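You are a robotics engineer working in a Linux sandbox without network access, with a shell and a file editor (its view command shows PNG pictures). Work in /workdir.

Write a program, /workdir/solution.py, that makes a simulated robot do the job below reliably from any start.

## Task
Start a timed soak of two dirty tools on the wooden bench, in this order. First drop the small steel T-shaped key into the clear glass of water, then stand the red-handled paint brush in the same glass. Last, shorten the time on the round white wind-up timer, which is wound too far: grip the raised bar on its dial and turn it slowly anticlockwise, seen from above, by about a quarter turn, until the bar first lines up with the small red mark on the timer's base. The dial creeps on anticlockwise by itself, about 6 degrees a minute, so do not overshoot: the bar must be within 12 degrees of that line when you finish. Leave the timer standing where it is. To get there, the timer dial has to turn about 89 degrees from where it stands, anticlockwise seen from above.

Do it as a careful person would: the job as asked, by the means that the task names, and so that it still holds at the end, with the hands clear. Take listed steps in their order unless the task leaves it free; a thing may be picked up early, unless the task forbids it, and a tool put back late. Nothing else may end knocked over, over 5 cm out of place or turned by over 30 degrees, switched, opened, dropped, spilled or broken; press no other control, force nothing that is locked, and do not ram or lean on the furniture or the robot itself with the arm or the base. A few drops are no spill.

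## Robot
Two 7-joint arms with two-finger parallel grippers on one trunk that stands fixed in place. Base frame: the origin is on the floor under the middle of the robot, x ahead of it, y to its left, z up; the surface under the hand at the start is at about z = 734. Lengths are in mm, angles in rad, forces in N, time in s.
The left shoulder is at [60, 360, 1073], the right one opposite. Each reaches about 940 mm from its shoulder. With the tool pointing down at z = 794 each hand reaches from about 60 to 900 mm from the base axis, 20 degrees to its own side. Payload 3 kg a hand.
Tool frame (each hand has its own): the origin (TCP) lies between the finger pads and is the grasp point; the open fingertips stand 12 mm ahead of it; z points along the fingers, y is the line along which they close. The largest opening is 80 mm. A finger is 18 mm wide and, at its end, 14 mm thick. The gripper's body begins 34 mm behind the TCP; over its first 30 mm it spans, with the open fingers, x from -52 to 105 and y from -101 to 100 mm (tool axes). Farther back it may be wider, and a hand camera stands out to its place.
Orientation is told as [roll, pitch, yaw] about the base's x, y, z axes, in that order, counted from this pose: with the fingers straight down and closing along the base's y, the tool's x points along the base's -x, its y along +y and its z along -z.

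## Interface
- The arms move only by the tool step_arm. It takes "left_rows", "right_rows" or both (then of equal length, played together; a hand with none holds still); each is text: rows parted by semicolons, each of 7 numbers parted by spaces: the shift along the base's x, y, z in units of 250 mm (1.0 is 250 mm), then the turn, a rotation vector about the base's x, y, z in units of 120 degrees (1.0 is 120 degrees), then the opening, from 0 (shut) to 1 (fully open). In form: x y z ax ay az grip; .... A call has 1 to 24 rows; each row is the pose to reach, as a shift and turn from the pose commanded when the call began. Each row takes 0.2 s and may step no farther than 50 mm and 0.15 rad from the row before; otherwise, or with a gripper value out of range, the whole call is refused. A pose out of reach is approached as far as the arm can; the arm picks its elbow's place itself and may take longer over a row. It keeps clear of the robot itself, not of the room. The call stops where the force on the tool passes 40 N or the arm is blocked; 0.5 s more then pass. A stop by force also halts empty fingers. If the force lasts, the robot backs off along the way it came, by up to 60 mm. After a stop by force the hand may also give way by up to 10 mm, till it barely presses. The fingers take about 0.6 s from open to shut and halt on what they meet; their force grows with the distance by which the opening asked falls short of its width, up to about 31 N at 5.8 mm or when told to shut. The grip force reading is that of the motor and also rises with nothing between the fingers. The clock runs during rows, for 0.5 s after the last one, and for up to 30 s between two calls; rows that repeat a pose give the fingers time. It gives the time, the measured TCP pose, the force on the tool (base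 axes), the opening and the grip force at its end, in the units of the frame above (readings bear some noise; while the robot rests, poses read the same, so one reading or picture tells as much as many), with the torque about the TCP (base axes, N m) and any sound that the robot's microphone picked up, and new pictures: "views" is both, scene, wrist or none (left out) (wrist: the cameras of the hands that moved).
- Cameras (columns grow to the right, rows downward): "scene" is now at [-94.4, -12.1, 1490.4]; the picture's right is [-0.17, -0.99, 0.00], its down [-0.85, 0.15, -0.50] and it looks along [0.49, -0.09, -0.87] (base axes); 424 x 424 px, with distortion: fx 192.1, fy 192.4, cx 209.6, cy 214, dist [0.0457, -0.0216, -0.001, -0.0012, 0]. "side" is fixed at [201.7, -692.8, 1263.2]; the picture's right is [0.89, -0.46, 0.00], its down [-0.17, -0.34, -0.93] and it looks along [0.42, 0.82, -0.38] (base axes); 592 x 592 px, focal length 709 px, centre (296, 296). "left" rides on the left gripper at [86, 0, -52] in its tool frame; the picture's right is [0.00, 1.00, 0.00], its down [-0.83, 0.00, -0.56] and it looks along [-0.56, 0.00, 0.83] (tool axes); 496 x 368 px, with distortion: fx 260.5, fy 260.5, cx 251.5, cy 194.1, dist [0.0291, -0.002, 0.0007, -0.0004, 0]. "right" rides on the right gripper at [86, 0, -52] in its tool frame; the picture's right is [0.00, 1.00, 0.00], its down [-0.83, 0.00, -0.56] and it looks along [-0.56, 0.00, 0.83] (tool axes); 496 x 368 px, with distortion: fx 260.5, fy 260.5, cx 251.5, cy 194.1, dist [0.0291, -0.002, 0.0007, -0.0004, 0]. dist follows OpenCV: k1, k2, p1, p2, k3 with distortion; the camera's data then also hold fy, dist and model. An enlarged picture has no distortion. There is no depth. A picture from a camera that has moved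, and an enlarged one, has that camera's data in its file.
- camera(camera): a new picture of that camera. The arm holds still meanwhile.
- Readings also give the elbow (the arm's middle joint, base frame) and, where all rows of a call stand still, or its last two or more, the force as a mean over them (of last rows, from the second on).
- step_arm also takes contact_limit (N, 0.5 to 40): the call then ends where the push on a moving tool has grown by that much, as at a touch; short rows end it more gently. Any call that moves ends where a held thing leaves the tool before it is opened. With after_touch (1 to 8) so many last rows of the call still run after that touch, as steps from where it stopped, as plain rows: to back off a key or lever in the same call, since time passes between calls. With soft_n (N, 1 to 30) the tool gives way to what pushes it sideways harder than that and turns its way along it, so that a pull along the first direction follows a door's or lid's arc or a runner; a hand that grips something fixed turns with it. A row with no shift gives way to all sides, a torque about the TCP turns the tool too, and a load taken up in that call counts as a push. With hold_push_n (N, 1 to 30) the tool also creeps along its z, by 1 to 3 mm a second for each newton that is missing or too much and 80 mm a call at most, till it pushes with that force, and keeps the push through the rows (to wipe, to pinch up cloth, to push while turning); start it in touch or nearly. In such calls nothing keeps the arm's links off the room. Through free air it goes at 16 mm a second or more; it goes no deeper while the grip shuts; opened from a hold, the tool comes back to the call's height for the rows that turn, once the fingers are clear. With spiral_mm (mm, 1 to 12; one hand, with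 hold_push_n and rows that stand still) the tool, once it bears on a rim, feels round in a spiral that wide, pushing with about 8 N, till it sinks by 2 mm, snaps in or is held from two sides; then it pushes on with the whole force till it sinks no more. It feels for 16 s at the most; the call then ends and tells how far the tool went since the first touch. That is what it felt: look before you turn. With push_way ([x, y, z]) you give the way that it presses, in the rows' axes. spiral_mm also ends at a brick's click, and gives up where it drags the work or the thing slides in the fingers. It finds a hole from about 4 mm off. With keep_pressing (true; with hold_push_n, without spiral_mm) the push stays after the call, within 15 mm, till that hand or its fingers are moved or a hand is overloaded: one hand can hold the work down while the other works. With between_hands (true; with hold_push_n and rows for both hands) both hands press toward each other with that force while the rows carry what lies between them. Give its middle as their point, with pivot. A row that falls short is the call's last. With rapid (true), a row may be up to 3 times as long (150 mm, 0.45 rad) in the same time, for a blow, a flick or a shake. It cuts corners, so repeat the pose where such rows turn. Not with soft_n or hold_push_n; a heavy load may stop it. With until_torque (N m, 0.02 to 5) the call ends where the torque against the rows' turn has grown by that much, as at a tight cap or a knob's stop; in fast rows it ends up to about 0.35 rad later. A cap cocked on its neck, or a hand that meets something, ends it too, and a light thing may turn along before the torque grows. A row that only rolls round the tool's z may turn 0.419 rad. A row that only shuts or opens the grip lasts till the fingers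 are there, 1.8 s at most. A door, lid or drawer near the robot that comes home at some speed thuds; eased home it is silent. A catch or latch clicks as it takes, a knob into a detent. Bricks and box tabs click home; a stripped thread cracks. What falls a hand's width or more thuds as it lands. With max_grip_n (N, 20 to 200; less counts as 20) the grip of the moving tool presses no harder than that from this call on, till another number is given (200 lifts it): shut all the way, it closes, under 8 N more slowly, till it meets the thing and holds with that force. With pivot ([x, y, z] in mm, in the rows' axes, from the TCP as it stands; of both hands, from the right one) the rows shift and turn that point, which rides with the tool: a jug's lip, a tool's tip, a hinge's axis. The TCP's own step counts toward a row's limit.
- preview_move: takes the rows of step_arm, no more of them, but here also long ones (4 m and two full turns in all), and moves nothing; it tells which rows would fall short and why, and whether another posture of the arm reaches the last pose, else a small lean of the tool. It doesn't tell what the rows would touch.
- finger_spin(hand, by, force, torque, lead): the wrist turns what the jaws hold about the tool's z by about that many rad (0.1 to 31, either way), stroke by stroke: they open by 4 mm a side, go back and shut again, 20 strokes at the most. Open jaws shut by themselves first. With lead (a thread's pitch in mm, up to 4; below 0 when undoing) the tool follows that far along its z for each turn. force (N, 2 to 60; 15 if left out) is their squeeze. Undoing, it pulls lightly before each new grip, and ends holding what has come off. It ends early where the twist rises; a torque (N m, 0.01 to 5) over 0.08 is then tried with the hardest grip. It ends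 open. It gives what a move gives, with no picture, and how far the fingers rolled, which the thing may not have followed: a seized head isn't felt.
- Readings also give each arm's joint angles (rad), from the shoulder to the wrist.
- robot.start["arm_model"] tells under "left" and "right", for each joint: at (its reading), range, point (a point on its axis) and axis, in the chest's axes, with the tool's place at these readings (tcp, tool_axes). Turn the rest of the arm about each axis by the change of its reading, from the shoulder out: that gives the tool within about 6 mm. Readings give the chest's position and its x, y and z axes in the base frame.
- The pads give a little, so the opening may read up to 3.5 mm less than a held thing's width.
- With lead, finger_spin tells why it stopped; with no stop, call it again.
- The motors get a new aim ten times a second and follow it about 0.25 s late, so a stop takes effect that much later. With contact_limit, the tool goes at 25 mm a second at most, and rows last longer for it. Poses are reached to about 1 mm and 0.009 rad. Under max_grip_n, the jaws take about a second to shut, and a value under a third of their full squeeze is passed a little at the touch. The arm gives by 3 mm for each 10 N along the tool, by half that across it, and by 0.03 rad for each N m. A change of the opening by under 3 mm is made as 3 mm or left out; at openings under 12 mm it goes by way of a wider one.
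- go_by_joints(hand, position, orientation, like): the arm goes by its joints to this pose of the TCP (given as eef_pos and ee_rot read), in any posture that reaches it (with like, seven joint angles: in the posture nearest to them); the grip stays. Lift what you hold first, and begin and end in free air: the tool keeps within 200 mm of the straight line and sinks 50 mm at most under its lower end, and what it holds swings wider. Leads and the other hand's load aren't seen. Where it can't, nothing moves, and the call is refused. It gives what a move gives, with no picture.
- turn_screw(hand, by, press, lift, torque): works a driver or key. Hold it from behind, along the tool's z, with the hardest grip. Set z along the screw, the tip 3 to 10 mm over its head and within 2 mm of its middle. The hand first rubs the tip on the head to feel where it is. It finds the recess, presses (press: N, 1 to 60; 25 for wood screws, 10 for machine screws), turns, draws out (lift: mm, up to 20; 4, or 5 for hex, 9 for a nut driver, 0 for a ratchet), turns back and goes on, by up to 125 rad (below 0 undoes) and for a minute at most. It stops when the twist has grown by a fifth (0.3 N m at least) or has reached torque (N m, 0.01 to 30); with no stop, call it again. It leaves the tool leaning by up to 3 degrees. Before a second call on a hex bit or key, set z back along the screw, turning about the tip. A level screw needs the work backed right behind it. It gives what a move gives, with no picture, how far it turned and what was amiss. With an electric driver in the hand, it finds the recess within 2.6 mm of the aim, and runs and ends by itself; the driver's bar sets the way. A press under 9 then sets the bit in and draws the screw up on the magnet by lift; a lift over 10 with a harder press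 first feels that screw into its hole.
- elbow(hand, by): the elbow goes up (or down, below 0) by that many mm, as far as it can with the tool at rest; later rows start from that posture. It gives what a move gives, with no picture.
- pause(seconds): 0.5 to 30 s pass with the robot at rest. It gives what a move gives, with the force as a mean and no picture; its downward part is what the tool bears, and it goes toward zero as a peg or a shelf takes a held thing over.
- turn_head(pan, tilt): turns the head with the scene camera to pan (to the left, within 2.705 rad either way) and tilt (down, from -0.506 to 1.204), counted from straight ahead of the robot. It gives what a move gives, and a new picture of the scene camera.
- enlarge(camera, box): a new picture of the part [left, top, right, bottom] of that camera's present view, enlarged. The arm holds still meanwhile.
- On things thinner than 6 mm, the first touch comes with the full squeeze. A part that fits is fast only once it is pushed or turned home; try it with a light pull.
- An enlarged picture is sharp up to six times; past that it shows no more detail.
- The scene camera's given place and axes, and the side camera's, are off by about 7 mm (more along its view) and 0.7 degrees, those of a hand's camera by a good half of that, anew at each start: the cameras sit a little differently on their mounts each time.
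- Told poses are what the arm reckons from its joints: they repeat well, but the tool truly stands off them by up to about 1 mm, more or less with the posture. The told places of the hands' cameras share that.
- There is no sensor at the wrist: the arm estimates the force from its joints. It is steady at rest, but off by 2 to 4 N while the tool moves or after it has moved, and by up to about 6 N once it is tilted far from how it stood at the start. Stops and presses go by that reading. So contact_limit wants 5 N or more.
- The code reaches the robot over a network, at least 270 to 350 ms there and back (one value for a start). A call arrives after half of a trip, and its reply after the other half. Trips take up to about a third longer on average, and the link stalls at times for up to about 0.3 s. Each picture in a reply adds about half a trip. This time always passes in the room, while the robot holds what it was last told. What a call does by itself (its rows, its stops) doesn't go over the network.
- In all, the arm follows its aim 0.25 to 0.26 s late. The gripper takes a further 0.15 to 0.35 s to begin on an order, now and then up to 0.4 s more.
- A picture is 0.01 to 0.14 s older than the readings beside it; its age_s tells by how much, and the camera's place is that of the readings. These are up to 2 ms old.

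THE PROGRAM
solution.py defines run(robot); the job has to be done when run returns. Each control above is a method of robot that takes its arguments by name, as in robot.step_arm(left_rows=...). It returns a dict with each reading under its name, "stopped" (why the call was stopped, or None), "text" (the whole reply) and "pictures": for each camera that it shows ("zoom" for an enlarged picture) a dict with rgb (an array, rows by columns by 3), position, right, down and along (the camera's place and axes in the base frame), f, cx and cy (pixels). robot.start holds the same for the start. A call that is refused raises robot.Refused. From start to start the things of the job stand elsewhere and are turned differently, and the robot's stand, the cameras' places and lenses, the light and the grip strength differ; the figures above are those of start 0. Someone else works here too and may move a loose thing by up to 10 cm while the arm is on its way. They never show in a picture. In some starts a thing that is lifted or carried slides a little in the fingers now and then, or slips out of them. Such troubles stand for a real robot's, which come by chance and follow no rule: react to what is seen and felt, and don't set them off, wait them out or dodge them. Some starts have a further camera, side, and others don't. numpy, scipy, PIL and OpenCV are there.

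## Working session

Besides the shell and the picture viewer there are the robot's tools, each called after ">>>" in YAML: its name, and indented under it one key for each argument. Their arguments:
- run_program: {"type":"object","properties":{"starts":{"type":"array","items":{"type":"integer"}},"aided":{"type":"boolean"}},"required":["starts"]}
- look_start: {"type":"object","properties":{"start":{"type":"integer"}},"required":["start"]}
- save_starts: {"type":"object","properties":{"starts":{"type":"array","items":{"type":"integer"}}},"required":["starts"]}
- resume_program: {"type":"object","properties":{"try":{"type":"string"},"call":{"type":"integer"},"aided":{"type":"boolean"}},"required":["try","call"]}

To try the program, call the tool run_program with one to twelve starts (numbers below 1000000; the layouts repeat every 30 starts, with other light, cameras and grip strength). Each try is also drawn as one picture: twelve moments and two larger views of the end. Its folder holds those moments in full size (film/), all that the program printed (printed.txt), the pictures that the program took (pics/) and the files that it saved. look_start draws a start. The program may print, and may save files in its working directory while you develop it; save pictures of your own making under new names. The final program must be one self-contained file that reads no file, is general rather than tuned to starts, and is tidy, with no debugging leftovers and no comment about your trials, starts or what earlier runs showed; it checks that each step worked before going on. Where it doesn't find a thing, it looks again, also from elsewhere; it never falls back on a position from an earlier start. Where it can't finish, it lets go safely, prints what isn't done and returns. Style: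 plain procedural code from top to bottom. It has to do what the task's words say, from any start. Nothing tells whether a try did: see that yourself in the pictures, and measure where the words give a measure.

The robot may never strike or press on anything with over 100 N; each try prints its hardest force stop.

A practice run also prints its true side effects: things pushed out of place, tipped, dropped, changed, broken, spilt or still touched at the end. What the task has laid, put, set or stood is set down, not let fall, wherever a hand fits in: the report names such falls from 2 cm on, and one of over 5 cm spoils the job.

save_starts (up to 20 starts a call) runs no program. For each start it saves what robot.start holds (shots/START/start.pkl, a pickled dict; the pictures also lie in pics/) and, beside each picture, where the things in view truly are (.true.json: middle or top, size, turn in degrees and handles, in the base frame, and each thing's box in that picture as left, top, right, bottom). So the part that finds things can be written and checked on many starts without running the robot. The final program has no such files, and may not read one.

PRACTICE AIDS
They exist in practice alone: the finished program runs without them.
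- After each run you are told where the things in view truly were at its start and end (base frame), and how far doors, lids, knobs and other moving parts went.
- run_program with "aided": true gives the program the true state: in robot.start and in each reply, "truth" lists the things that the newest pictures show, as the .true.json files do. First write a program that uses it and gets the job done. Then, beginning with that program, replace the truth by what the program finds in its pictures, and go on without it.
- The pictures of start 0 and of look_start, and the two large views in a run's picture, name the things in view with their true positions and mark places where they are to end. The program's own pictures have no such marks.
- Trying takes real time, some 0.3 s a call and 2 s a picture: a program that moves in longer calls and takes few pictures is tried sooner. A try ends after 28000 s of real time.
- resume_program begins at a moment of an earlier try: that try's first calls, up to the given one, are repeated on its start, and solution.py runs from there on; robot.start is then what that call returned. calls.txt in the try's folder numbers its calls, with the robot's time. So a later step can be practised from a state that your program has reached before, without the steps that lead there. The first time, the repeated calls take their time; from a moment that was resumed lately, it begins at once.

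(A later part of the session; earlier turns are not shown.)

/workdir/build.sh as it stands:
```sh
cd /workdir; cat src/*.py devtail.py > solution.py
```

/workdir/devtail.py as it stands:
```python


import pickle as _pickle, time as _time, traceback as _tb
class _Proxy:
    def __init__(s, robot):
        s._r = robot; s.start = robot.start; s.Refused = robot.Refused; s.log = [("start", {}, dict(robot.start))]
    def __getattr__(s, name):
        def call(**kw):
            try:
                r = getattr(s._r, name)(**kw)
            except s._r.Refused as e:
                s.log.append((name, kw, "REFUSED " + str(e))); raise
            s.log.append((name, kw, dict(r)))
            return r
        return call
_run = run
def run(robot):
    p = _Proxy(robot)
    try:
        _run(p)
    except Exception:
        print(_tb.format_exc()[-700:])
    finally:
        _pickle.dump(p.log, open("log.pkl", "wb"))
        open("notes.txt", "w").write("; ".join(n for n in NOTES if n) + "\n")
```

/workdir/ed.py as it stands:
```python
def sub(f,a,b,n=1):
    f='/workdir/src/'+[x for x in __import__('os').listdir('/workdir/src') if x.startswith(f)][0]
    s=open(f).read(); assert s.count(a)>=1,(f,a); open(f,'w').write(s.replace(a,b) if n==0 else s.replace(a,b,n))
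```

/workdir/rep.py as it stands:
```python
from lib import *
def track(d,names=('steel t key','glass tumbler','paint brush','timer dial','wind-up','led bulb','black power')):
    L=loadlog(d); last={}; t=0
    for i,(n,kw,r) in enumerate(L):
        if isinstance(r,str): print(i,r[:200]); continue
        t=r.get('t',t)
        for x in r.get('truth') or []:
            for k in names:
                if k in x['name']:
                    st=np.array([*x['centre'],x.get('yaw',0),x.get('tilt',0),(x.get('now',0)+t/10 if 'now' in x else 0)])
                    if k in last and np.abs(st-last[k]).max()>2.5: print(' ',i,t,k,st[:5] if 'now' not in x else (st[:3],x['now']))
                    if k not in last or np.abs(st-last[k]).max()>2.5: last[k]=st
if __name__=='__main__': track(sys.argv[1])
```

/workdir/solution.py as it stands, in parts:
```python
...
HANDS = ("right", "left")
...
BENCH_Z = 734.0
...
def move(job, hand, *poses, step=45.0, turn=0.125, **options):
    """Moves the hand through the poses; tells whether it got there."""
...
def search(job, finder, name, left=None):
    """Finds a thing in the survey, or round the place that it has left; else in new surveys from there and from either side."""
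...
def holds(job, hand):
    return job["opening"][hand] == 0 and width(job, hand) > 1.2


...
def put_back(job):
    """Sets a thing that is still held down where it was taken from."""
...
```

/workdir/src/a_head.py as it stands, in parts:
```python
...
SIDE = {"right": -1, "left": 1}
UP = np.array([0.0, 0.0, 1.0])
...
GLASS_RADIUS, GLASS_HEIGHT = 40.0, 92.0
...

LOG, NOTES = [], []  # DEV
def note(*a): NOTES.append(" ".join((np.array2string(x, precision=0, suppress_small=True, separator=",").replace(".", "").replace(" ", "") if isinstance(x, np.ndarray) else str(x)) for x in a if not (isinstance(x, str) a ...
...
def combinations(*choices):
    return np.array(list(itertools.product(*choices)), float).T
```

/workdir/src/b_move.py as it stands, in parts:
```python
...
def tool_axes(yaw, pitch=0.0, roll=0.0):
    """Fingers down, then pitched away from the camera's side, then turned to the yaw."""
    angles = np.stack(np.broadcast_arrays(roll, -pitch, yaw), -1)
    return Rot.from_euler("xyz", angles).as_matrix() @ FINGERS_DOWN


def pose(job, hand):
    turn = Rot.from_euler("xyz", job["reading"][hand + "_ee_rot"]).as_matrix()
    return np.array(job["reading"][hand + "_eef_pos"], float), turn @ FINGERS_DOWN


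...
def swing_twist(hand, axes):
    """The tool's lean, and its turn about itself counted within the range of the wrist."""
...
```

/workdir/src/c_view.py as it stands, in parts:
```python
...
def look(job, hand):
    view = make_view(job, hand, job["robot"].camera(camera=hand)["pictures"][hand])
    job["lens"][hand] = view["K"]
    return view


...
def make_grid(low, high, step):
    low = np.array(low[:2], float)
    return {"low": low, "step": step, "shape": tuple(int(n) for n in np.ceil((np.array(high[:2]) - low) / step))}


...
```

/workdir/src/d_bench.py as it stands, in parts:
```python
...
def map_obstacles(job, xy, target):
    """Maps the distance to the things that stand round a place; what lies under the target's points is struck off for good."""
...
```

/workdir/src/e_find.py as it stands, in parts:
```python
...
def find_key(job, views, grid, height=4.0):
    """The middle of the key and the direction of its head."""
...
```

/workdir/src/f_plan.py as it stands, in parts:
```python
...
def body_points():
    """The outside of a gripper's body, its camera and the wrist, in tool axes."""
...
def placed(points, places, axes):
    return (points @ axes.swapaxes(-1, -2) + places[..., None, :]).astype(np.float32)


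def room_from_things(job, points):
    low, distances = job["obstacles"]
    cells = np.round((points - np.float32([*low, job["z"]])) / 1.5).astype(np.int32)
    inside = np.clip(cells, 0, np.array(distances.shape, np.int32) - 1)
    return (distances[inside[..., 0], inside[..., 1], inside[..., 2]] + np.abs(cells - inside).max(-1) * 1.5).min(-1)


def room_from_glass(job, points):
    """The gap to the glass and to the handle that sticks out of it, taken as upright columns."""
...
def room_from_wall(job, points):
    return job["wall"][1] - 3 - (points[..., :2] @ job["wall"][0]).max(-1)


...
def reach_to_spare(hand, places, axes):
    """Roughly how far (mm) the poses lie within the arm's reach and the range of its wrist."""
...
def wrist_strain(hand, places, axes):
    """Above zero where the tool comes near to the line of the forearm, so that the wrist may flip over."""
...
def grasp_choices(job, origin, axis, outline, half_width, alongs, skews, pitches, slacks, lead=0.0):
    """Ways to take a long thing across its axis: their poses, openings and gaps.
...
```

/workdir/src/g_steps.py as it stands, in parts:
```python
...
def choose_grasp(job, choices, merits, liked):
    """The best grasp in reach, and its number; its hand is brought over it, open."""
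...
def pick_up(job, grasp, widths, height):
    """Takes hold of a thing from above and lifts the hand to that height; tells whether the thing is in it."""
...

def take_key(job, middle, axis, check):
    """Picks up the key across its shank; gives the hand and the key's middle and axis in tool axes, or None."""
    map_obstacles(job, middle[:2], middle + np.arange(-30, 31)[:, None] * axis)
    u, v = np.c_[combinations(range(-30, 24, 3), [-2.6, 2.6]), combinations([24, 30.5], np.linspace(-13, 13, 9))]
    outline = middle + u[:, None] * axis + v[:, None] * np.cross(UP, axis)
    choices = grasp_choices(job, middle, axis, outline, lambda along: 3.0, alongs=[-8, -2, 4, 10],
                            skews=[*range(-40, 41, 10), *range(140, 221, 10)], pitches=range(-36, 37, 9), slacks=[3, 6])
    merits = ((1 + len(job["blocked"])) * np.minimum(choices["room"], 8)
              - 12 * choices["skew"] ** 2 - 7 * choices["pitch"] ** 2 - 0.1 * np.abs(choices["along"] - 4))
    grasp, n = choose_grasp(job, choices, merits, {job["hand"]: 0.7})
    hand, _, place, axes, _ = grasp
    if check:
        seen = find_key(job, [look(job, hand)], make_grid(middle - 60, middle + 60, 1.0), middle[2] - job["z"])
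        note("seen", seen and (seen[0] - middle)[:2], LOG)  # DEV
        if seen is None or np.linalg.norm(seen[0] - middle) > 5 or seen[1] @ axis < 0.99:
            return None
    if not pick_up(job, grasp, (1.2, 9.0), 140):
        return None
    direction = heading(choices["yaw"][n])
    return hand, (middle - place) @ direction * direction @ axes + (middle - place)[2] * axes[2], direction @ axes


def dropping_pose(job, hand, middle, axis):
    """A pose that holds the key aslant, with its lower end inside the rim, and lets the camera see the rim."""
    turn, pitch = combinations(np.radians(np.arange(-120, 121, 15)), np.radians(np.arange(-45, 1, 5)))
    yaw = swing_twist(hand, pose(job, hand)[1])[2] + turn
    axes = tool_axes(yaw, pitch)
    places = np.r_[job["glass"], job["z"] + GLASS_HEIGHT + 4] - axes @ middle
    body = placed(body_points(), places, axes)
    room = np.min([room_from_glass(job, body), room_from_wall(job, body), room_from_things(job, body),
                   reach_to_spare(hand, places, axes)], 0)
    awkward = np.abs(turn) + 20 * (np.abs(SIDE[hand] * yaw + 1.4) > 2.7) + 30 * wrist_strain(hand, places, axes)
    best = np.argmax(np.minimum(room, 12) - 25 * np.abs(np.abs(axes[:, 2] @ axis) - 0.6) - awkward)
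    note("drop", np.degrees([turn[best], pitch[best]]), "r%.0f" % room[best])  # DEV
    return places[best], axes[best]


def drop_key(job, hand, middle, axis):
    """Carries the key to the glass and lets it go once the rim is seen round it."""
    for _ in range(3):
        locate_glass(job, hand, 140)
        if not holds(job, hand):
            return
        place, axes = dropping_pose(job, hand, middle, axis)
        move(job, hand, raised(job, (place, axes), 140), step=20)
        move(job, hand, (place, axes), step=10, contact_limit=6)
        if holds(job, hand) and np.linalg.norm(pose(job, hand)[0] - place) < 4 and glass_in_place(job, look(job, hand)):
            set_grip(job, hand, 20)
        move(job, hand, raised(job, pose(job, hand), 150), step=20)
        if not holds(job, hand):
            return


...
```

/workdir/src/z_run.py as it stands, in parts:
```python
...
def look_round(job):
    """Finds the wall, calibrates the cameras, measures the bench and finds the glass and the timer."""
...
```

```bash
cd /workdir && python3 - <<'E'
from ed import sub
s=open('src/g_steps.py').read()
a=s.index('def take_key'); b=s.index('def drop_key')
new='''def take_key(job, middle, axis, check):
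    """Picks up the key across its shank, or by an arm of its head where the hand fits better so.

    Gives the hand and the key's middle and axis in tool axes, or None.
    """
    map_obstacles(job, middle[:2], middle + np.arange(-30, 31)[:, None] * axis)
    u, v = np.c_[combinations(range(-30, 24, 3), [-2.6, 2.6]), combinations([24, 30.5], np.linspace(-13, 13, 9))]
    outline = middle + u[:, None] * axis + v[:, None] * np.cross(UP, axis)
    by_shank = grasp_choices(job, middle, axis, outline, lambda along: 3.0, alongs=[-8, -2, 4, 10],
                             skews=[*range(-40, 41, 10), *range(140, 221, 10)], pitches=range(-36, 37, 9), slacks=[3, 6])
    by_head = grasp_choices(job, middle + 27 * axis, np.cross(UP, axis), outline, lambda along: 3.3, alongs=[-15, 15],
                            skews=[*range(-20, 21, 10), *range(160, 201, 10)], pitches=range(-18, 19, 9), slacks=[4])
    choices = {name: np.concatenate([by_shank[name], by_head[name]]) for name in by_shank}
    merits = ((1 + len(job["blocked"])) * np.minimum(choices["room"], 8) - 12 * choices["skew"] ** 2 - 7 * choices["pitch"] ** 2
              - np.r_[0.1 * np.abs(by_shank["along"] - 4), 1.5 + 10 * by_head["pitch"] ** 2])
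    merits[len(by_shank["room"]):] += FORCE_HEAD  # DEV
    grasp, n = choose_grasp(job, choices, merits, {job["hand"]: 0.7})
    hand, _, place, axes, _ = grasp
    if check:
        seen = find_key(job, [look(job, hand)], make_grid(middle - 60, middle + 60, 1.0), middle[2] - job["z"])
        note("seen", seen and (seen[0] - middle)[:2], LOG)  # DEV
        if seen is None or np.linalg.norm(seen[0] - middle) > 5 or seen[1] @ axis < 0.99:
            return None
    if not pick_up(job, grasp, (1.2, 9.0), 140):
        return None
    swing = Rot.from_rotvec(choices["skew"][n] * UP).as_matrix()
    gripped = (choices["middle"][n] - place) @ axes * [1, 0, 1]
    return hand, gripped + swing @ (middle - choices["middle"][n]) @ axes, swing @ axis @ axes


def dropping_pose(job, hand, middle, axis):
    """A pose that holds the key aslant, with its lower end inside the rim, and lets the camera see the rim."""
    turn, pitch, roll = np.radians(combinations(range(-120, 121, 15), range(-45, 1, 5), np.arange(0, 36, 7) * round(axis[1])))
    yaw = swing_twist(hand, pose(job, hand)[1])[2] + turn
    axes = tool_axes(yaw, pitch, roll)
    places = np.r_[job["glass"], job["z"] + GLASS_HEIGHT + 4] - axes @ middle
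    body = placed(body_points(), places, axes)
    room = np.min([room_from_glass(job, body), room_from_wall(job, body), room_from_things(job, body),
                   reach_to_spare(hand, places, axes)], 0)
    awkward = np.abs(turn) + 20 * (np.abs(SIDE[hand] * yaw + 1.4) > 2.7) + 30 * wrist_strain(hand, places, axes)
    best = np.argmax(np.minimum(room, 12) - 25 * np.abs(np.abs(axes[:, 2] @ axis) - 0.6) - awkward)
    note("drop", np.degrees([turn[best], pitch[best], roll[best]]), "r%.0f" % room[best])  # DEV
    return places[best], axes[best]


'''
open('src/g_steps.py','w').write(s[:a]+new+s[b:])
sub('a','LOG, NOTES = [], []  # DEV','LOG, NOTES, FORCE_HEAD = [], [], 0  # DEV')
E
python3 - <<'E'
import os; os.chdir('/workdir')
from lib import *
# sign of roll: head (axis) must be up
for ay in (1,-1):
    A=tool_axes(0.3,0.0,np.radians(30)*ay); print(ay,(A@np.array([0,ay,0.]))[2])
E
```

```text
1 0.49999999999999994
-1 0.49999999999999994
```

```bash
cd /workdir && sh build.sh && sed -i 's/FORCE_HEAD = \[\], \[\], 0/FORCE_HEAD = [], [], 25/' solution.py && grep -n "FORCE_HEAD" solution.py
```

```text
30:LOG, NOTES, FORCE_HEAD = [], [], 25  # DEV
984:    merits[len(by_shank["room"]):] += FORCE_HEAD  # DEV
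```

>>> run_program:
  starts: [1030,1,18,34]
  aided: true

```text
start 1030: the program ran to its end; ended at 300 s after 144 calls; force stops 0; side effects: none; picture: runs/035_start1030/film.png
truly, at the start (base frame, mm): small steel t key middle [727.0, -11.0, 738.0], turned 80.0 degrees; glass tumbler middle [641.0, -43.0, 780.0], turned 26.0 degrees; medium red paint brush middle [691.0, 116.0, 741.0], turned 31.0 degrees; timer dial middle [767.0, -113.0, 763.0], turned to 268.8 degrees (shut 0.0, open 330.0); black and red screwdriver middle [711.0, -382.0, 749.0], turned -53.0 degrees; junction box lid middle [632.0, -459.0, 758.0], turned -134.0 degrees; white junction box middle [629.0, -455.0, 745.0], turned -134.0 degrees; brown capacitor middle [740.0, -215.0, 757.0], turned -64.0 degrees; black keyboard middle [746.0, -271.0, 745.0], turned -63.0 degrees; keyboard power slider middle [726.0, -195.0, 751.0], slid to 0.0 (shut 0.0, open 5.0); brown capacitor middle [749.0, -211.0, 757.0], turned -63.0 degrees; black webbing strap middle [667.0, 261.0, 743.0], its own corners [[664.0, 134.0, 735.0], [656.0, 294.0, 747.0], [637.0, 318.0, 741.0], [634.0, 141.0, 735.0]], 88% lying open; pale grey light switch middle [677.0, 298.0, 740.0], turned -73.0 degrees; green aaa battery middle [761.0, -200.0, 747.0], turned -63.0 degrees; grey aaa battery middle [741.0, -161.0, 747.0], turned -63.0 degrees; carriage guide rod middle [841.0, -295.0, 752.0], slid to 0.0 (shut 0.0, open 26.0)
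truly, at the end (base frame, mm): small steel t key middle [640.0, -44.0, 750.0], turned 58.0 degrees; glass tumbler middle [641.0, -43.0, 780.0], turned 26.0 degrees; medium red paint brush middle [624.0, -15.0, 828.0], turned -60.0 degrees; timer dial middle [765.0, -111.0, 763.0], turned to 180.3 degrees (shut 0.0, open 330.0); junction box lid middle [632.0, -459.0, 758.0], turned -134.0 degrees; black aerial middle [620.0, 450.0, 740.0], turned -90.0 degrees; white junction box middle [629.0, -455.0, 745.0], turned -134.0 degrees; black and red screwdriver middle [711.0, -382.0, 749.0], turned -53.0 degrees; blue plastic clip middle [649.0, -598.0, 744.0], turned -90.0 degrees; white card insert middle [680.0, 610.0, 763.0], turned -167.0 degrees; pale grey light switch middle [677.0, 298.0, 740.0], turned -73.0 degrees; black trim bar middle [738.0, 557.0, 741.0], turned -159.0 degrees; black webbing strap middle [667.0, 261.0, 743.0], its own corners [[664.0, 134.0, 735.0], [656.0, 294.0, 747.0], [637.0, 318.0, 741.0], [634.0, 141.0, 735.0]], 88% lying open; round yellow sticker middle [796.0, 470.0, 762.0], its own corners [[785.0, 481.0, 762.0], [785.0, 459.0, 762.0], [811.0, 459.0, 762.0], [811.0, 481.0, 762.0]], 100% lying open; clear case lid middle [802.0, -500.0, 760.0], turned to -0.0 degrees (shut 0.0, open 150.0); small black speaker middle [794.0, -494.0, 746.0], turned 174.0 degrees
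truly, parts that move: timer dial turns from 0 (shut) to 330 (open) degrees: 268.8 at the start, 180.3 to 268.8 on the way, 180.3 at the end; keyboard power slider slides from 0 (shut) to 5 (open) mm: 0 at the start, 0 to 0 on the way, 0 at the end; carriage guide rod slides from 0 (shut) to 26 (open) mm: 0 at the start, 0 to 0 on the way, 0 at the end; clear case lid turns from 0 (shut) to 150 (open) degrees: -0 at the start, -0 to -0 on the way, -0 at the end; keyboard battery spring slides from 0 (shut) to 6 (open) mm: 2.6 at the start, 2.6 to 2.6 on the way, 2.6 at the end

start 1: the program ran to its end; ended at 310 s after 165 calls; force stops 0; side effects: none; picture: runs/035_start1/film.png
truly, at the start (base frame, mm): small steel t key middle [602.0, -79.0, 738.0], turned -5.0 degrees; glass tumbler middle [595.0, -8.0, 780.0], turned -90.0 degrees; medium red paint brush middle [641.0, 116.0, 741.0], turned 31.0 degrees; timer dial middle [717.0, -113.0, 763.0], turned to 268.9 degrees (shut 0.0, open 330.0); black and red screwdriver middle [661.0, -382.0, 749.0], turned -53.0 degrees; black webbing strap middle [617.0, 261.0, 743.0], its own corners [[614.0, 134.0, 735.0], [606.0, 294.0, 747.0], [587.0, 318.0, 741.0], [584.0, 141.0, 735.0]], 88% lying open; brown capacitor middle [690.0, -215.0, 757.0], turned -64.0 degrees; keyboard power slider middle [676.0, -195.0, 751.0], slid to 0.0 (shut 0.0, open 5.0); junction box lid middle [582.0, -459.0, 758.0], turned -134.0 degrees; brown capacitor middle [699.0, -211.0, 757.0], turned -63.0 degrees; pale grey light switch middle [627.0, 298.0, 740.0], turned -73.0 degrees; black keyboard middle [696.0, -271.0, 745.0], turned -63.0 degrees; white junction box middle [579.0, -455.0, 745.0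], turned -134.0 degrees; green aaa battery middle [711.0, -200.0, 747.0], turned -63.0 degrees; grey aaa battery middle [691.0, -161.0, 747.0], turned -63.0 degrees; black aerial middle [570.0, 450.0, 740.0], turned -90.0 degrees
truly, at the end (base frame, mm): small steel t key middle [596.0, -10.0, 750.0], turned 90.0 degrees; glass tumbler middle [595.0, -8.0, 780.0], turned -90.0 degrees; medium red paint brush middle [578.0, 22.0, 831.0], turned -60.0 degrees; timer dial middle [717.0, -113.0, 763.0], turned to 182.3 degrees (shut 0.0, open 330.0); junction box lid middle [582.0, -459.0, 758.0], turned -134.0 degrees; white junction box middle [579.0, -455.0, 745.0], turned -134.0 degrees; black aerial middle [570.0, 450.0, 740.0], turned -90.0 degrees; black and red screwdriver middle [661.0, -382.0, 749.0], turned -53.0 degrees; pale grey light switch middle [611.0, 333.0, 740.0], turned -91.0 degrees; blue plastic clip middle [599.0, -598.0, 744.0], turned -90.0 degrees; white card insert middle [630.0, 610.0, 763.0], turned -167.0 degrees; black webbing strap middle [590.0, 265.0, 743.0], its own corners [[616.0, 150.0, 735.0], [582.0, 310.0, 746.0], [572.0, 338.0, 738.0], [585.0, 145.0, 735.0]], 83% lying open; black trim bar middle [688.0, 557.0, 741.0], turned -159.0 degrees; round yellow sticker middle [746.0, 470.0, 762.0], its own corners [[735.0, 481.0, 762.0], [735.0, 459.0, 762.0], [761.0, 459.0, 762.0], [761.0, 481.0, 762.0]], 100% lying open; clear case lid middle [752.0, -500.0, 760.0], turned to -0.0 degrees (shut 0.0, open 150.0); small black speaker middle [744.0, -494.0, 746.0], turned 174.0 degrees
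truly, parts that move: timer dial turns from 0 (shut) to 330 (open) degrees: 268.9 at the start, 182.3 to 268.9 on the way, 182.3 at the end; keyboard power slider slides from 0 (shut) to 5 (open) mm: 0 at the start, 0 to 0 on the way, 0 at the end; clear case lid turns from 0 (shut) to 150 (open) degrees: -0 at the start, -0 to -0 on the way, -0 at the end; keyboard battery spring slides from 0 (shut) to 6 (open) mm: 2.6 at the start, 2.6 to 2.6 on the way, 2.6 at the end; carriage guide rod slides from 0 (shut) to 26 (open) mm: 0 at the start, 0 to 0 on the way, 0 at the end; pale grey light switch rocker turns from -6 (shut) to 6 (open) degrees: -6 at the start, -6 to -6 on the way, -6 at the end; perfume bottle sprayer slides from 0 (shut) to 2 (open) mm: -0 at the start, -0 to -0 on the way, -0 at the end

start 18: the program ran to its end; ended at 213 s after 98 calls; force stops 0; side effects: none; picture: runs/035_start18/film.png
truly, at the start (base frame, mm): small steel t key middle [822.0, -1.0, 738.0], turned -19.0 degrees; glass tumbler middle [645.0, -8.0, 780.0], turned -90.0 degrees; medium red paint brush middle [691.0, 116.0, 741.0], turned 31.0 degrees; timer dial middle [767.0, -113.0, 763.0], turned to 268.8 degrees (shut 0.0, open 330.0); black webbing strap middle [667.0, 261.0, 743.0], its own corners [[664.0, 134.0, 735.0], [656.0, 294.0, 747.0], [637.0, 318.0, 741.0], [634.0, 141.0, 735.0]], 88% lying open; brown capacitor middle [740.0, -215.0, 757.0], turned -64.0 degrees; black and red screwdriver middle [711.0, -382.0, 749.0], turned -53.0 degrees; keyboard power slider middle [726.0, -195.0, 751.0], slid to 0.0 (shut 0.0, open 5.0); pale grey light switch middle [677.0, 298.0, 740.0], turned -73.0 degrees; brown capacitor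 middle [749.0, -211.0, 757.0], turned -63.0 degrees; black keyboard middle [746.0, -271.0, 745.0], turned -63.0 degrees; green aaa battery middle [761.0, -200.0, 747.0], turned -63.0 degrees; grey aaa battery middle [741.0, -161.0, 747.0], turned -63.0 degrees; junction box lid middle [632.0, -459.0, 758.0], turned -134.0 degrees; big led bulb middle [770.0, 115.0, 766.0], turned -76.0 degrees; black power adapter middle [701.0, 61.0, 749.0], turned 176.0 degrees
truly, at the end (base frame, mm): small steel t key middle [644.0, -9.0, 750.0], turned 36.0 degrees; glass tumbler middle [645.0, -8.0, 780.0], turned -90.0 degrees; medium red paint brush middle [629.0, 20.0, 829.0], turned -60.0 degrees; timer dial middle [767.0, -112.0, 763.0], turned to 182.6 degrees (shut 0.0, open 330.0); junction box lid middle [632.0, -459.0, 758.0], turned -134.0 degrees; black aerial middle [620.0, 450.0, 740.0], turned -90.0 degrees; white junction box middle [629.0, -455.0, 745.0], turned -134.0 degrees; black and red screwdriver middle [711.0, -382.0, 749.0], turned -53.0 degrees; blue plastic clip middle [649.0, -598.0, 744.0], turned -90.0 degrees; white card insert middle [680.0, 610.0, 763.0], turned -167.0 degrees; pale grey light switch middle [677.0, 298.0, 740.0], turned -73.0 degrees; black webbing strap middle [667.0, 261.0, 743.0], its own corners [[664.0, 134.0, 735.0], [656.0, 294.0, 747.0], [637.0, 318.0, 741.0], [634.0, 141.0, 735.0]], 88% lying open; black trim bar middle [738.0, 557.0, 741.0], turned -159.0 degrees; round yellow sticker middle [796.0, 470.0, 762.0], its own corners [[785.0, 481.0, 762.0], [785.0, 459.0, 762.0], [811.0, 459.0, 762.0], [811.0, 481.0, 762.0]], 100% lying open; clear case lid middle [802.0, -500.0, 760.0], turned to -0.0 degrees (shut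 0.0, open 150.0); small black speaker middle [794.0, -494.0, 746.0], turned 174.0 degrees
truly, parts that move: timer dial turns from 0 (shut) to 330 (open) degrees: 268.8 at the start, 182.6 to 268.8 on the way, 182.6 at the end; keyboard power slider slides from 0 (shut) to 5 (open) mm: 0 at the start, 0 to 0 on the way, 0 at the end; clear case lid turns from 0 (shut) to 150 (open) degrees: -0 at the start, -0 to -0 on the way, -0 at the end; keyboard battery spring slides from 0 (shut) to 6 (open) mm: 2.6 at the start, 2.6 to 2.6 on the way, 2.6 at the end; carriage guide rod slides from 0 (shut) to 26 (open) mm: 0 at the start, 0 to 0 on the way, 0 at the end

start 34: the program ran to its end; ended at 226 s after 114 calls; force stops 0; side effects: none; picture: runs/035_start34/film.png
truly, at the start (base frame, mm): small steel t key middle [586.0, -30.0, 738.0], turned 5.0 degrees; glass tumbler middle [595.0, 42.0, 780.0], turned -90.0 degrees; medium red paint brush middle [641.0, 166.0, 741.0], turned 31.0 degrees; timer dial middle [717.0, -63.0, 763.0], turned to 268.8 degrees (shut 0.0, open 330.0); black and red screwdriver middle [661.0, -332.0, 749.0], turned -53.0 degrees; brown capacitor middle [690.0, -165.0, 757.0], turned -64.0 degrees; keyboard power slider middle [676.0, -145.0, 751.0], slid to 0.0 (shut 0.0, open 5.0); brown capacitor middle [699.0, -161.0, 757.0], turned -63.0 degrees; junction box lid middle [582.0, -409.0, 758.0], turned -134.0 degrees; black keyboard middle [696.0, -221.0, 745.0], turned -63.0 degrees; green aaa battery middle [711.0, -150.0, 747.0], turned -63.0 degrees; grey aaa battery middle [691.0, -111.0, 747.0], turned -63.0 degrees; white junction box middle [579.0, -405.0, 745.0], turned -134.0 degrees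; black webbing strap middle [617.0, 311.0, 743.0], its own corners [[614.0, 184.0, 735.0], [606.0, 344.0, 747.0], [587.0, 368.0, 741.0], [584.0, 191.0, 735.0]], 88% lying open; round wind-up timer middle [717.0, -63.0, 747.0], turned -63.0 degrees; carriage guide rod middle [791.0, -245.0, 752.0], slid to 0.0 (shut 0.0, open 26.0)
truly, at the end (base frame, mm): small steel t key middle [594.0, 40.0, 750.0], turned 11.0 degrees; glass tumbler middle [595.0, 42.0, 780.0], turned -90.0 degrees; medium red paint brush middle [573.0, 71.0, 832.0], turned -53.0 degrees; timer dial middle [716.0, -61.0, 763.0], turned to 183.9 degrees (shut 0.0, open 330.0); junction box lid middle [582.0, -409.0, 758.0], turned -134.0 degrees; white junction box middle [579.0, -405.0, 745.0], turned -134.0 degrees; black aerial middle [570.0, 500.0, 740.0], turned -90.0 degrees; blue plastic clip middle [599.0, -548.0, 744.0], turned -90.0 degrees; pale grey light switch middle [627.0, 348.0, 740.0], turned -73.0 degrees; black webbing strap middle [617.0, 312.0, 743.0], its own corners [[614.0, 184.0, 735.0], [606.0, 345.0, 747.0], [587.0, 368.0, 741.0], [584.0, 191.0, 735.0]], 87% lying open; black and red screwdriver middle [661.0, -332.0, 749.0], turned -53.0 degrees; clear case lid middle [752.0, -450.0, 760.0], turned to -0.0 degrees (shut 0.0, open 150.0); round yellow sticker middle [746.0, 520.0, 762.0], its own corners [[735.0, 531.0, 762.0], [735.0, 509.0, 762.0], [761.0, 509.0, 762.0], [761.0, 531.0, 762.0]], 100% lying open; white card insert middle [630.0, 660.0, 763.0], turned -167.0 degrees; small black speaker middle [744.0, -444.0, 746.0], turned 174.0 degrees; marker cap middle [619.0, -672.0, 744.0], turned 82.0 degrees
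truly, parts that move: timer dial turns from 0 (shut) to 330 (open) degrees: 268.8 at the start, 183.9 to 268.8 on the way, 183.9 at the end; keyboard power slider slides from 0 (shut) to 5 (open) mm: 0 at the start, 0 to 0 on the way, 0 at the end; carriage guide rod slides from 0 (shut) to 26 (open) mm: 0 at the start, 0 to 0 on the way, 0 at the end; clear case lid turns from 0 (shut) to 150 (open) degrees: -0 at the start, -0 to -0 on the way, -0 at the end; keyboard battery spring slides from 0 (shut) to 6 (open) mm: 2.6 at the start, 2.6 to 2.6 on the way, 2.6 at the end; perfume bottle sprayer slides from 0 (shut) to 2 (open) mm: -0 at the start, -0 to -0 on the way, -0 at the end
```

```bash
cd /workdir; for s in 1030 1 18 34; do echo "== $s"; cat runs/035_start$s/notes.txt; python3 rep.py runs/035_start$s | cut -c1-110; done
```

```text
== 1030

KEY t48 [725,-12,739] [0.83]; r m20 s37; a-15 s20 p-9 y190 o21 r-2; seen [1,0] [0.83]; touch 26.8; EMPTY; G [0,-0] [0.76]; 
KEY t85 [725,-12,739] [0.82]; r m17 s59; a-15 s20 p-18 y190 o21 r-2; touch 26.0; EMPTY; G [-0,-0] [0.76]; 
KEY t115 [725,-12,739] [0.84]; near True; l m23 s35; a4 s-10 p-18 y70 o21 r9; touch -0.6; w 4.9 F28 up-0.2; glass [0,-0] [0.58]; drop [0,-45,0] r23; rim [1,0] [0.85]; in [-2,-0] [0.87]; 
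BRUSH t160 [607,66,739] [0.6]; r m9 s49; a30 s12 p-5 y43 o32 r4; seen 2.1 [0.95]; touch -0.7; w 19.6 F28 up0.1; glass [-1,1] [0.75]; lean 120 n0; watch 170; watch 120; held [-6,-1,12] [0.85]; rim [-1,-0] [0.71]; low 0 none; held [1,1,-9] [0.68]; rim [1,-1] [0.56]; end [13,-19,12]; end [14,-23,13]; 
DIAL t236 [766,-113] [52,117]; r m21 s46; q1 p0 sh1.0 r10; touch -1.3; w 37.1; T 0.03 F [0.5, -4.7, 30.8] z-2.3; 
DIAL t266 [764,-112] [99,123]; r m29 s48; q0 p0 sh1.0 r15; touch -1.4; w 4.5; T 0.01 F [-0.7, -0.9, 29.6] z-2.5; 
DIAL t296 [763,-111] [121,122]
  68 143.0 steel t key [726. -12. 738.  69.   1.]
  69 144.8 steel t key [726. -12. 768.  70.   1.]
  70 146.5 steel t key [725. -12. 864.  70.   1.]
  71 148.5 steel t key [661. -21. 898.  50.  14.]
  73 151.4 steel t key [642. -44. 868.  50.  27.]
  74 153.8 steel t key [641. -44. 829.  50.  27.]
  76 155.8 steel t key [640. -44. 750.  60.   0.]
  87 183.7 black power [707.  63. 749. 177.   0.]
  88 185.2 paint brush [683. 127. 742.  43.   1.]
  89 187.1 paint brush [683. 127. 773.  43.   1.]
  90 190.2 paint brush [ 684.  128. 1028.   43.    1.]
  91 192.1 paint brush [ 715.   26. 1029.   43.    0.]
  94 198.5 paint brush [652. -22. 959. -24.  66.]
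  95 200.4 paint brush [626. -18. 952. -61.  80.]
  103 211.4 paint brush [627. -20. 938. -60.  75.]
  104 216.6 paint brush [629. -21. 834. -60.  62.]
  108 220.8 paint brush [624. -15. 828. -60.  54.]
  123 257.5 timer dial (array([ 770., -112.,  763.]), 203.5)
  123 257.5 wind-up [ 770. -112.  747.  -58.    0.]
  124 259.4 timer dial (array([ 765., -113.,  763.]), 203.2)
  124 259.4 wind-up [ 765. -113.  747.  -58.    0.]
  137 287.2 timer dial (array([ 766., -111.,  763.]), 181.6)
  138 289.1 timer dial (array([ 762., -113.,  763.]), 181.6)
  138 289.1 wind-up [ 762. -113.  747.  -58.    0.]
  139 290.5 timer dial (array([ 765., -111.,  763.]), 181.6)
  139 290.5 wind-up [ 765. -111.  747.  -58.    0.]
== 1

KEY t45 [602,-78,739] [0.8]; r m27 s165; a-15 s20 p9 y105 o21 r4; seen [0,-1] [0.85]; touch -0.4; w 6.0 F26 up0.1; EMPTY; G [-0,-0] [0.45]; 
KEY t83 [601,-103,739] [0.84]; r m30 s167; a-15 s10 p0 y106 o18 r6; touch 0.0; w 6.2 F26 up0.1; EMPTY; G [-0,-0] [0.48]; 
KEY t111 [601,-113,739] [0.83]; r m30 s167; a-15 s10 p0 y116 o18 r6; touch 0.0; w 6.2 F26 up0.0; EMPTY; G [-0,0] [0.53]; 
KEY t139 [576,-122,739] [0.82]; r m20 s157; a-15 s-20 p18 y144 o21 r-1; touch -0.2; w 6.0 F26 up0.0; glass [1,1] [0.36]; drop [30,0,-35] r29; rim [-0,-0] [0.69]; in [-3,-1] [0.85]; 
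BRUSH t171 [558,66,740] [0.71]; r m7 s56; a27 s24 p-15 y55 o36 r4; seen 2.3 [0.94]; touch 1.2; w 13.9 F27 up-0.1; EMPTY; G [0,0] [0.72]; 
BRUSH t208 [583,72,740] [0.88]; r m12 s91; a56 s-12 p10 y59 o31 r5; touch 0.0; w 18.7 F26 up-0.3; glass [0,-0] [0.54]; lean 120 n0; watch 170; watch 120; held [-0,0,-4] [0.89]; rim [-0,-0] [0.76]; low 2 none; held [5,-3,-2] [0.68]; rim [-1,-0] [0.46]; end [3,-11,15]; end [12,-22,18]; 
DIAL t274 [717,-113] [56,117]; r m29 s92; q0 p0 sh1.0 r13; touch -0.6; w 4.8; T -0.03 F [0.8, -1.0, 30.5] z-1.9; 
DIAL t305 [717,-113] [114,118]
  34 71.4 steel t key [597. -87. 738.  15.   0.]
  35 73.2 steel t key [ 601. -103.  738.    6.    0.]
  51 99.3 steel t key [ 599. -108.  738.   16.    0.]
  52 101.0 steel t key [ 601. -114.  738.   16.    0.]
  68 127.0 steel t key [ 600. -118.  738.   25.    0.]
  69 128.8 steel t key [ 600. -118.  768.   25.    1.]
  70 130.3 steel t key [ 566. -117.  745.   85.  103.]
  71 132.5 steel t key [ 576. -122.  738.   75.    0.]
  85 155.4 steel t key [ 570. -113.  738.   54.    0.]
  86 157.2 steel t key [ 569. -113.  768.   54.    1.]
  87 158.8 steel t key [ 569. -113.  862.   54.    0.]
  88 160.6 steel t key [547.  -7. 894.  54.  22.]
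  90 163.4 steel t key [595.  -7. 847.  84.  39.]
  91 164.9 steel t key [595.  -7. 830.  84.  39.]
  93 166.6 steel t key [594.  -9. 750.  89.   0.]
  103 191.0 black power [654.  61. 749. 176.   0.]
  104 192.4 black power [659.  61. 749. 175.   0.]
  105 193.9 paint brush [615. 164. 742.  69.   2.]
  122 226.6 paint brush [623. 161. 741.  59.   2.]
  123 228.4 paint brush [622. 160. 772.  59.   1.]
  124 231.4 paint brush [ 623.  160. 1027.   59.    2.]
  125 233.5 paint brush [ 630.   52. 1018.   59.   12.]
  128 239.4 paint brush [599.  14. 961. -22.  62.]
  129 241.2 paint brush [584.  14. 958. -59.  73.]
  137 251.2 paint brush [582.  15. 939. -60.  75.]
  138 256.2 paint brush [581.  20. 840. -60.  65.]
  142 259.9 paint brush [578.  22. 831. -60.  54.]
  156 289.7 timer dial (array([ 720., -112.,  763.]), 240.0)
  156 289.7 wind-up [ 720. -112.  747.  -63.    0.]
  157 294.9 timer dial (array([ 720., -112.,  763.]), 190.5)
  158 296.5 timer dial (array([ 720., -112.,  763.]), 183.6)
  159 298.3 timer dial (array([ 716., -113.,  763.]), 183.5)
  159 298.3 wind-up [ 716. -113.  747.  -63.    0.]
== 18

KEY t48 [820,-1,739] [0.86]; l m1 s8; a-8 s-20 p-18 y141 o24 r4; seen [1,-0] [0.85]; touch -1.4; w 2.2 F30 up0.9; glass [-1,0] [0.54]; drop [75,-45,0] r23; rim [-1,1] [0.66]; in [-3,-0] [0.82]; 
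BRUSH t97 [608,65,742] [0.73]; r m6 s4; a24 s24 p-20 y56 o34 r3; seen 2.4 [0.97]; touch -1.1; w 16.7 F30 up-0.1; glass [1,1] [0.69]; lean 120 n0; watch 170; watch 120; held [-4,10,-7] [0.85]; rim [-1,-1] [0.74]; low 1 none; held [2,-0,-9] [0.69]; rim [-1,-2] [0.49]; end [11,-20,11]; end [14,-23,14]; 
DIAL t175 [767,-113] [46,117]; r m29 s45; q0 p0 sh1.0 r12; touch -1.6; w 4.7; T -0.07 F [1.8, -0.2, 27.9] z-2.8; 
DIAL t209 [766,-111] [115,119]
  35 78.9 steel t key [819.  -5. 738. -41.   1.]
  36 80.8 steel t key [820.  -5. 767. -41.   1.]
  37 82.4 steel t key [819.  -5. 864. -40.   1.]
  38 84.7 steel t key [626.   6. 896. -40.  13.]
  40 88.9 steel t key [648.  -8. 870.  35.  28.]
  41 91.3 steel t key [648.  -9. 832.  35.  28.]
  43 93.4 steel t key [644.  -9. 750.  36.   0.]
  54 121.4 black power [708.  61. 749. 175.   0.]
  55 122.9 paint brush [668. 148. 744.  60.   2.]
  56 124.8 paint brush [668. 149. 775.  60.   2.]
  57 128.0 paint brush [ 666.  148. 1008.   60.    2.]
  58 129.3 paint brush [ 665.  147. 1019.   60.    2.]
  61 135.6 paint brush [693.  10. 985. -16.  44.]
  62 138.5 paint brush [639.  13. 952. -45.  73.]
  70 149.1 paint brush [633.  15. 936. -58.  74.]
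  71 154.4 paint brush [633.  13. 834. -60.  61.]
  75 158.3 paint brush [629.  20. 829. -60.  55.]
  90 196.7 timer dial (array([ 769., -111.,  763.]), 202.0)
  91 199.4 timer dial (array([ 769., -111.,  763.]), 183.9)
  92 201.3 timer dial (array([ 764., -113.,  763.]), 183.8)
  92 201.3 wind-up [ 764. -113.  747.  -62.    0.]
  93 203.2 timer dial (array([ 767., -112.,  763.]), 183.8)
  93 203.2 wind-up [ 767. -112.  747.  -62.    0.]
== 34

KEY t46 [586,-29,739] [0.81]; r m27 s159; a-15 s10 p18 y105 o18 r4; seen [0,-1] [0.83]; touch -0.5; w 5.8 F37 up0.0; glass [0,0] [0.73]; drop [-15,-10,-35] r29; rim [-1,-1] [0.59]; in [-1,1] [0.83]; 
BRUSH t87 [558,115,742] [0.65]; r m7 s3; a27 s20 p-20 y52 o34 r3; seen 1.8 [0.95]; touch -0.7; w 17.4 F37 up-0.3; EMPTY; G [-1,0] [0.71]; 
BRUSH t120 [514,79,738] [0.9]; r m12 s49; a48 s20 p-20 y77 o35 r7; touch -0.7; w 19.4 F37 up-0.2; glass [1,0] [0.72]; lean 120 n0; watch 170; watch 120; held [2,-2,6] [0.9]; rim [0,-0] [0.73]; low 10; low 6; held [4,2,-10] [0.68]; rim [-0,-1] [0.45]; end [12,-19,19]; end [15,-24,21]; 
DIAL t189 [717,-63] [47,117]; r m29 s73; q0 p0 sh1.0 r14; touch -1.0; w 4.6; T -0.13 F [2.1, -1.5, 29.5] z-2.2; 
DIAL t222 [715,-61] [114,119]
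  34 72.0 steel t key [583. -34. 738.  16.   0.]
  35 73.8 steel t key [583. -34. 768.  15.   1.]
  36 75.4 steel t key [583. -34. 864.  15.   1.]
  37 77.3 steel t key [559.  74. 894.  15.  22.]
  39 79.9 steel t key [595.  41. 846.   7.  44.]
  40 81.3 steel t key [596.  42. 831.   6.  44.]
  42 83.1 steel t key [594.  41. 750.  11.   0.]
  51 103.9 black power [655. 111. 749. 176.   0.]
  52 105.1 black power [661. 111. 749. 175.   0.]
  53 106.9 paint brush [623. 193. 741.  57.   2.]
  54 108.9 paint brush [624. 193. 771.  57.   2.]
  55 110.9 paint brush [567. 162. 741.  57. 178.]
  70 138.6 paint brush [550. 167. 741.  78. 178.]
  71 140.4 paint brush [550. 167. 771.  78. 178.]
  72 143.4 paint brush [ 550.  167. 1026.   78.  178.]
  73 145.1 paint brush [ 611.  120. 1041.   78.  162.]
  76 151.1 paint brush [622.  65. 980. -12. 130.]
  77 154.1 paint brush [583.  65. 961. -60. 104.]
  85 165.0 paint brush [583.  65. 937. -58. 105.]
  86 170.1 paint brush [583.  64. 844. -58. 116.]
  87 171.6 paint brush [583.  64. 840. -60. 119.]
  91 175.2 paint brush [573.  71. 832. -53. 129.]
  105 205.6 timer dial (array([720., -61., 763.]), 248.6)
  105 205.6 wind-up [720. -61. 747. -63.   0.]
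  106 210.8 timer dial (array([720., -61., 763.]), 199.9)
  107 213.2 timer dial (array([720., -61., 763.]), 185.2)
  108 215.0 timer dial (array([714., -62., 763.]), 185.0)
  108 215.0 wind-up [714. -62. 747. -61.   0.]
```

```bash
cd /workdir && python3 - <<'E'
from ed import sub
sub('g','''    by_head = grasp_choices(job, middle + 27 * axis, np.cross(UP, axis), outline, lambda along: 3.3, alongs=[-15, 15],
                            skews=[*range(-20, 21, 10), *range(160, 201, 10)], pitches=range(-18, 19, 9), slacks=[4])
    choices = {name: np.concatenate([by_shank[name], by_head[name]]) for name in by_shank}
    merits = ((1 + len(job["blocked"])) * np.minimum(choices["room"], 8) - 12 * choices["skew"] ** 2 - 7 * choices["pitch"] ** 2
              - np.r_[0.1 * np.abs(by_shank["along"] - 4), 1.5 + 10 * by_head["pitch"] ** 2])
    merits[len(by_shank["room"]):] += FORCE_HEAD  # DEV
''','''    by_head = [grasp_choices(job, middle + 27 * axis, side * np.cross(UP, axis), outline, lambda along: 3.3, alongs=[-11],
                             skews=[*range(-20, 21, 10), *range(160, 201, 10)], pitches=range(-18, 19, 9), slacks=[4], lead=5.0)
               for side in (-1, 1)]
    choices = {name: np.concatenate([each[name] for each in (by_shank, *by_head)]) for name in by_shank}
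    merits = ((1 + len(job["blocked"])) * np.minimum(choices["room"], 8) - 0.1 * np.abs(choices["along"] - 4)
              - (12 * choices["skew"] ** 2 + 7 * choices["pitch"] ** 2))
    merits[len(by_shank["room"]):] += FORCE_HEAD  # DEV
''')
E
cat > x10.py <<'E'
FORCE_HEAD=12
def run(robot):
    job = {"robot": robot, "reading": robot.start, "z": BENCH_Z, "hand": "right", "opening": dict.fromkeys(HANDS, 80.0),
           "posture": {hand: list(robot.start[hand + "_joint angles"]) for hand in HANDS},
           "mount": dict.fromkeys(HANDS, np.zeros(6)), "gain": {}, "lens": {}, "grasp": None, "load": np.zeros((0, 3)), "handle": [], "blocked": []}
    look_round(job)
    middle=None
    rng=np.random.default_rng(1)
    global choose_grasp
    orig=choose_grasp
    choose_grasp=lambda job,c,m,l: orig(job,c,m+rng.uniform(0,4,len(m))*(c['room']>3),l)
    for k in range(9):
        middle, axis = search(job, find_key_anywhere, "key", middle)
        note("\nKEY", middle)
        held=take_key(job,middle,axis,False)
        if held:
            hand=held[0]
            p,A=pose(job,hand)
            move(job,hand,(p+60*UP,tool_axes(swing_twist(hand,A)[2],0,0.5*round(held[2][1]))),step=20)
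            p,A=pose(job,hand)
            T=[t for t in robot.camera(camera=hand)['truth'] if 't key' in t['name']]
            note('held',holds(job,hand),held[1],T and (np.array(T[0]['centre'])-p)@A)
            put_back(job)
E
cat src/[a-y]_*.py x10.py devtail.py > solution.py
```

```text
(no output)
```

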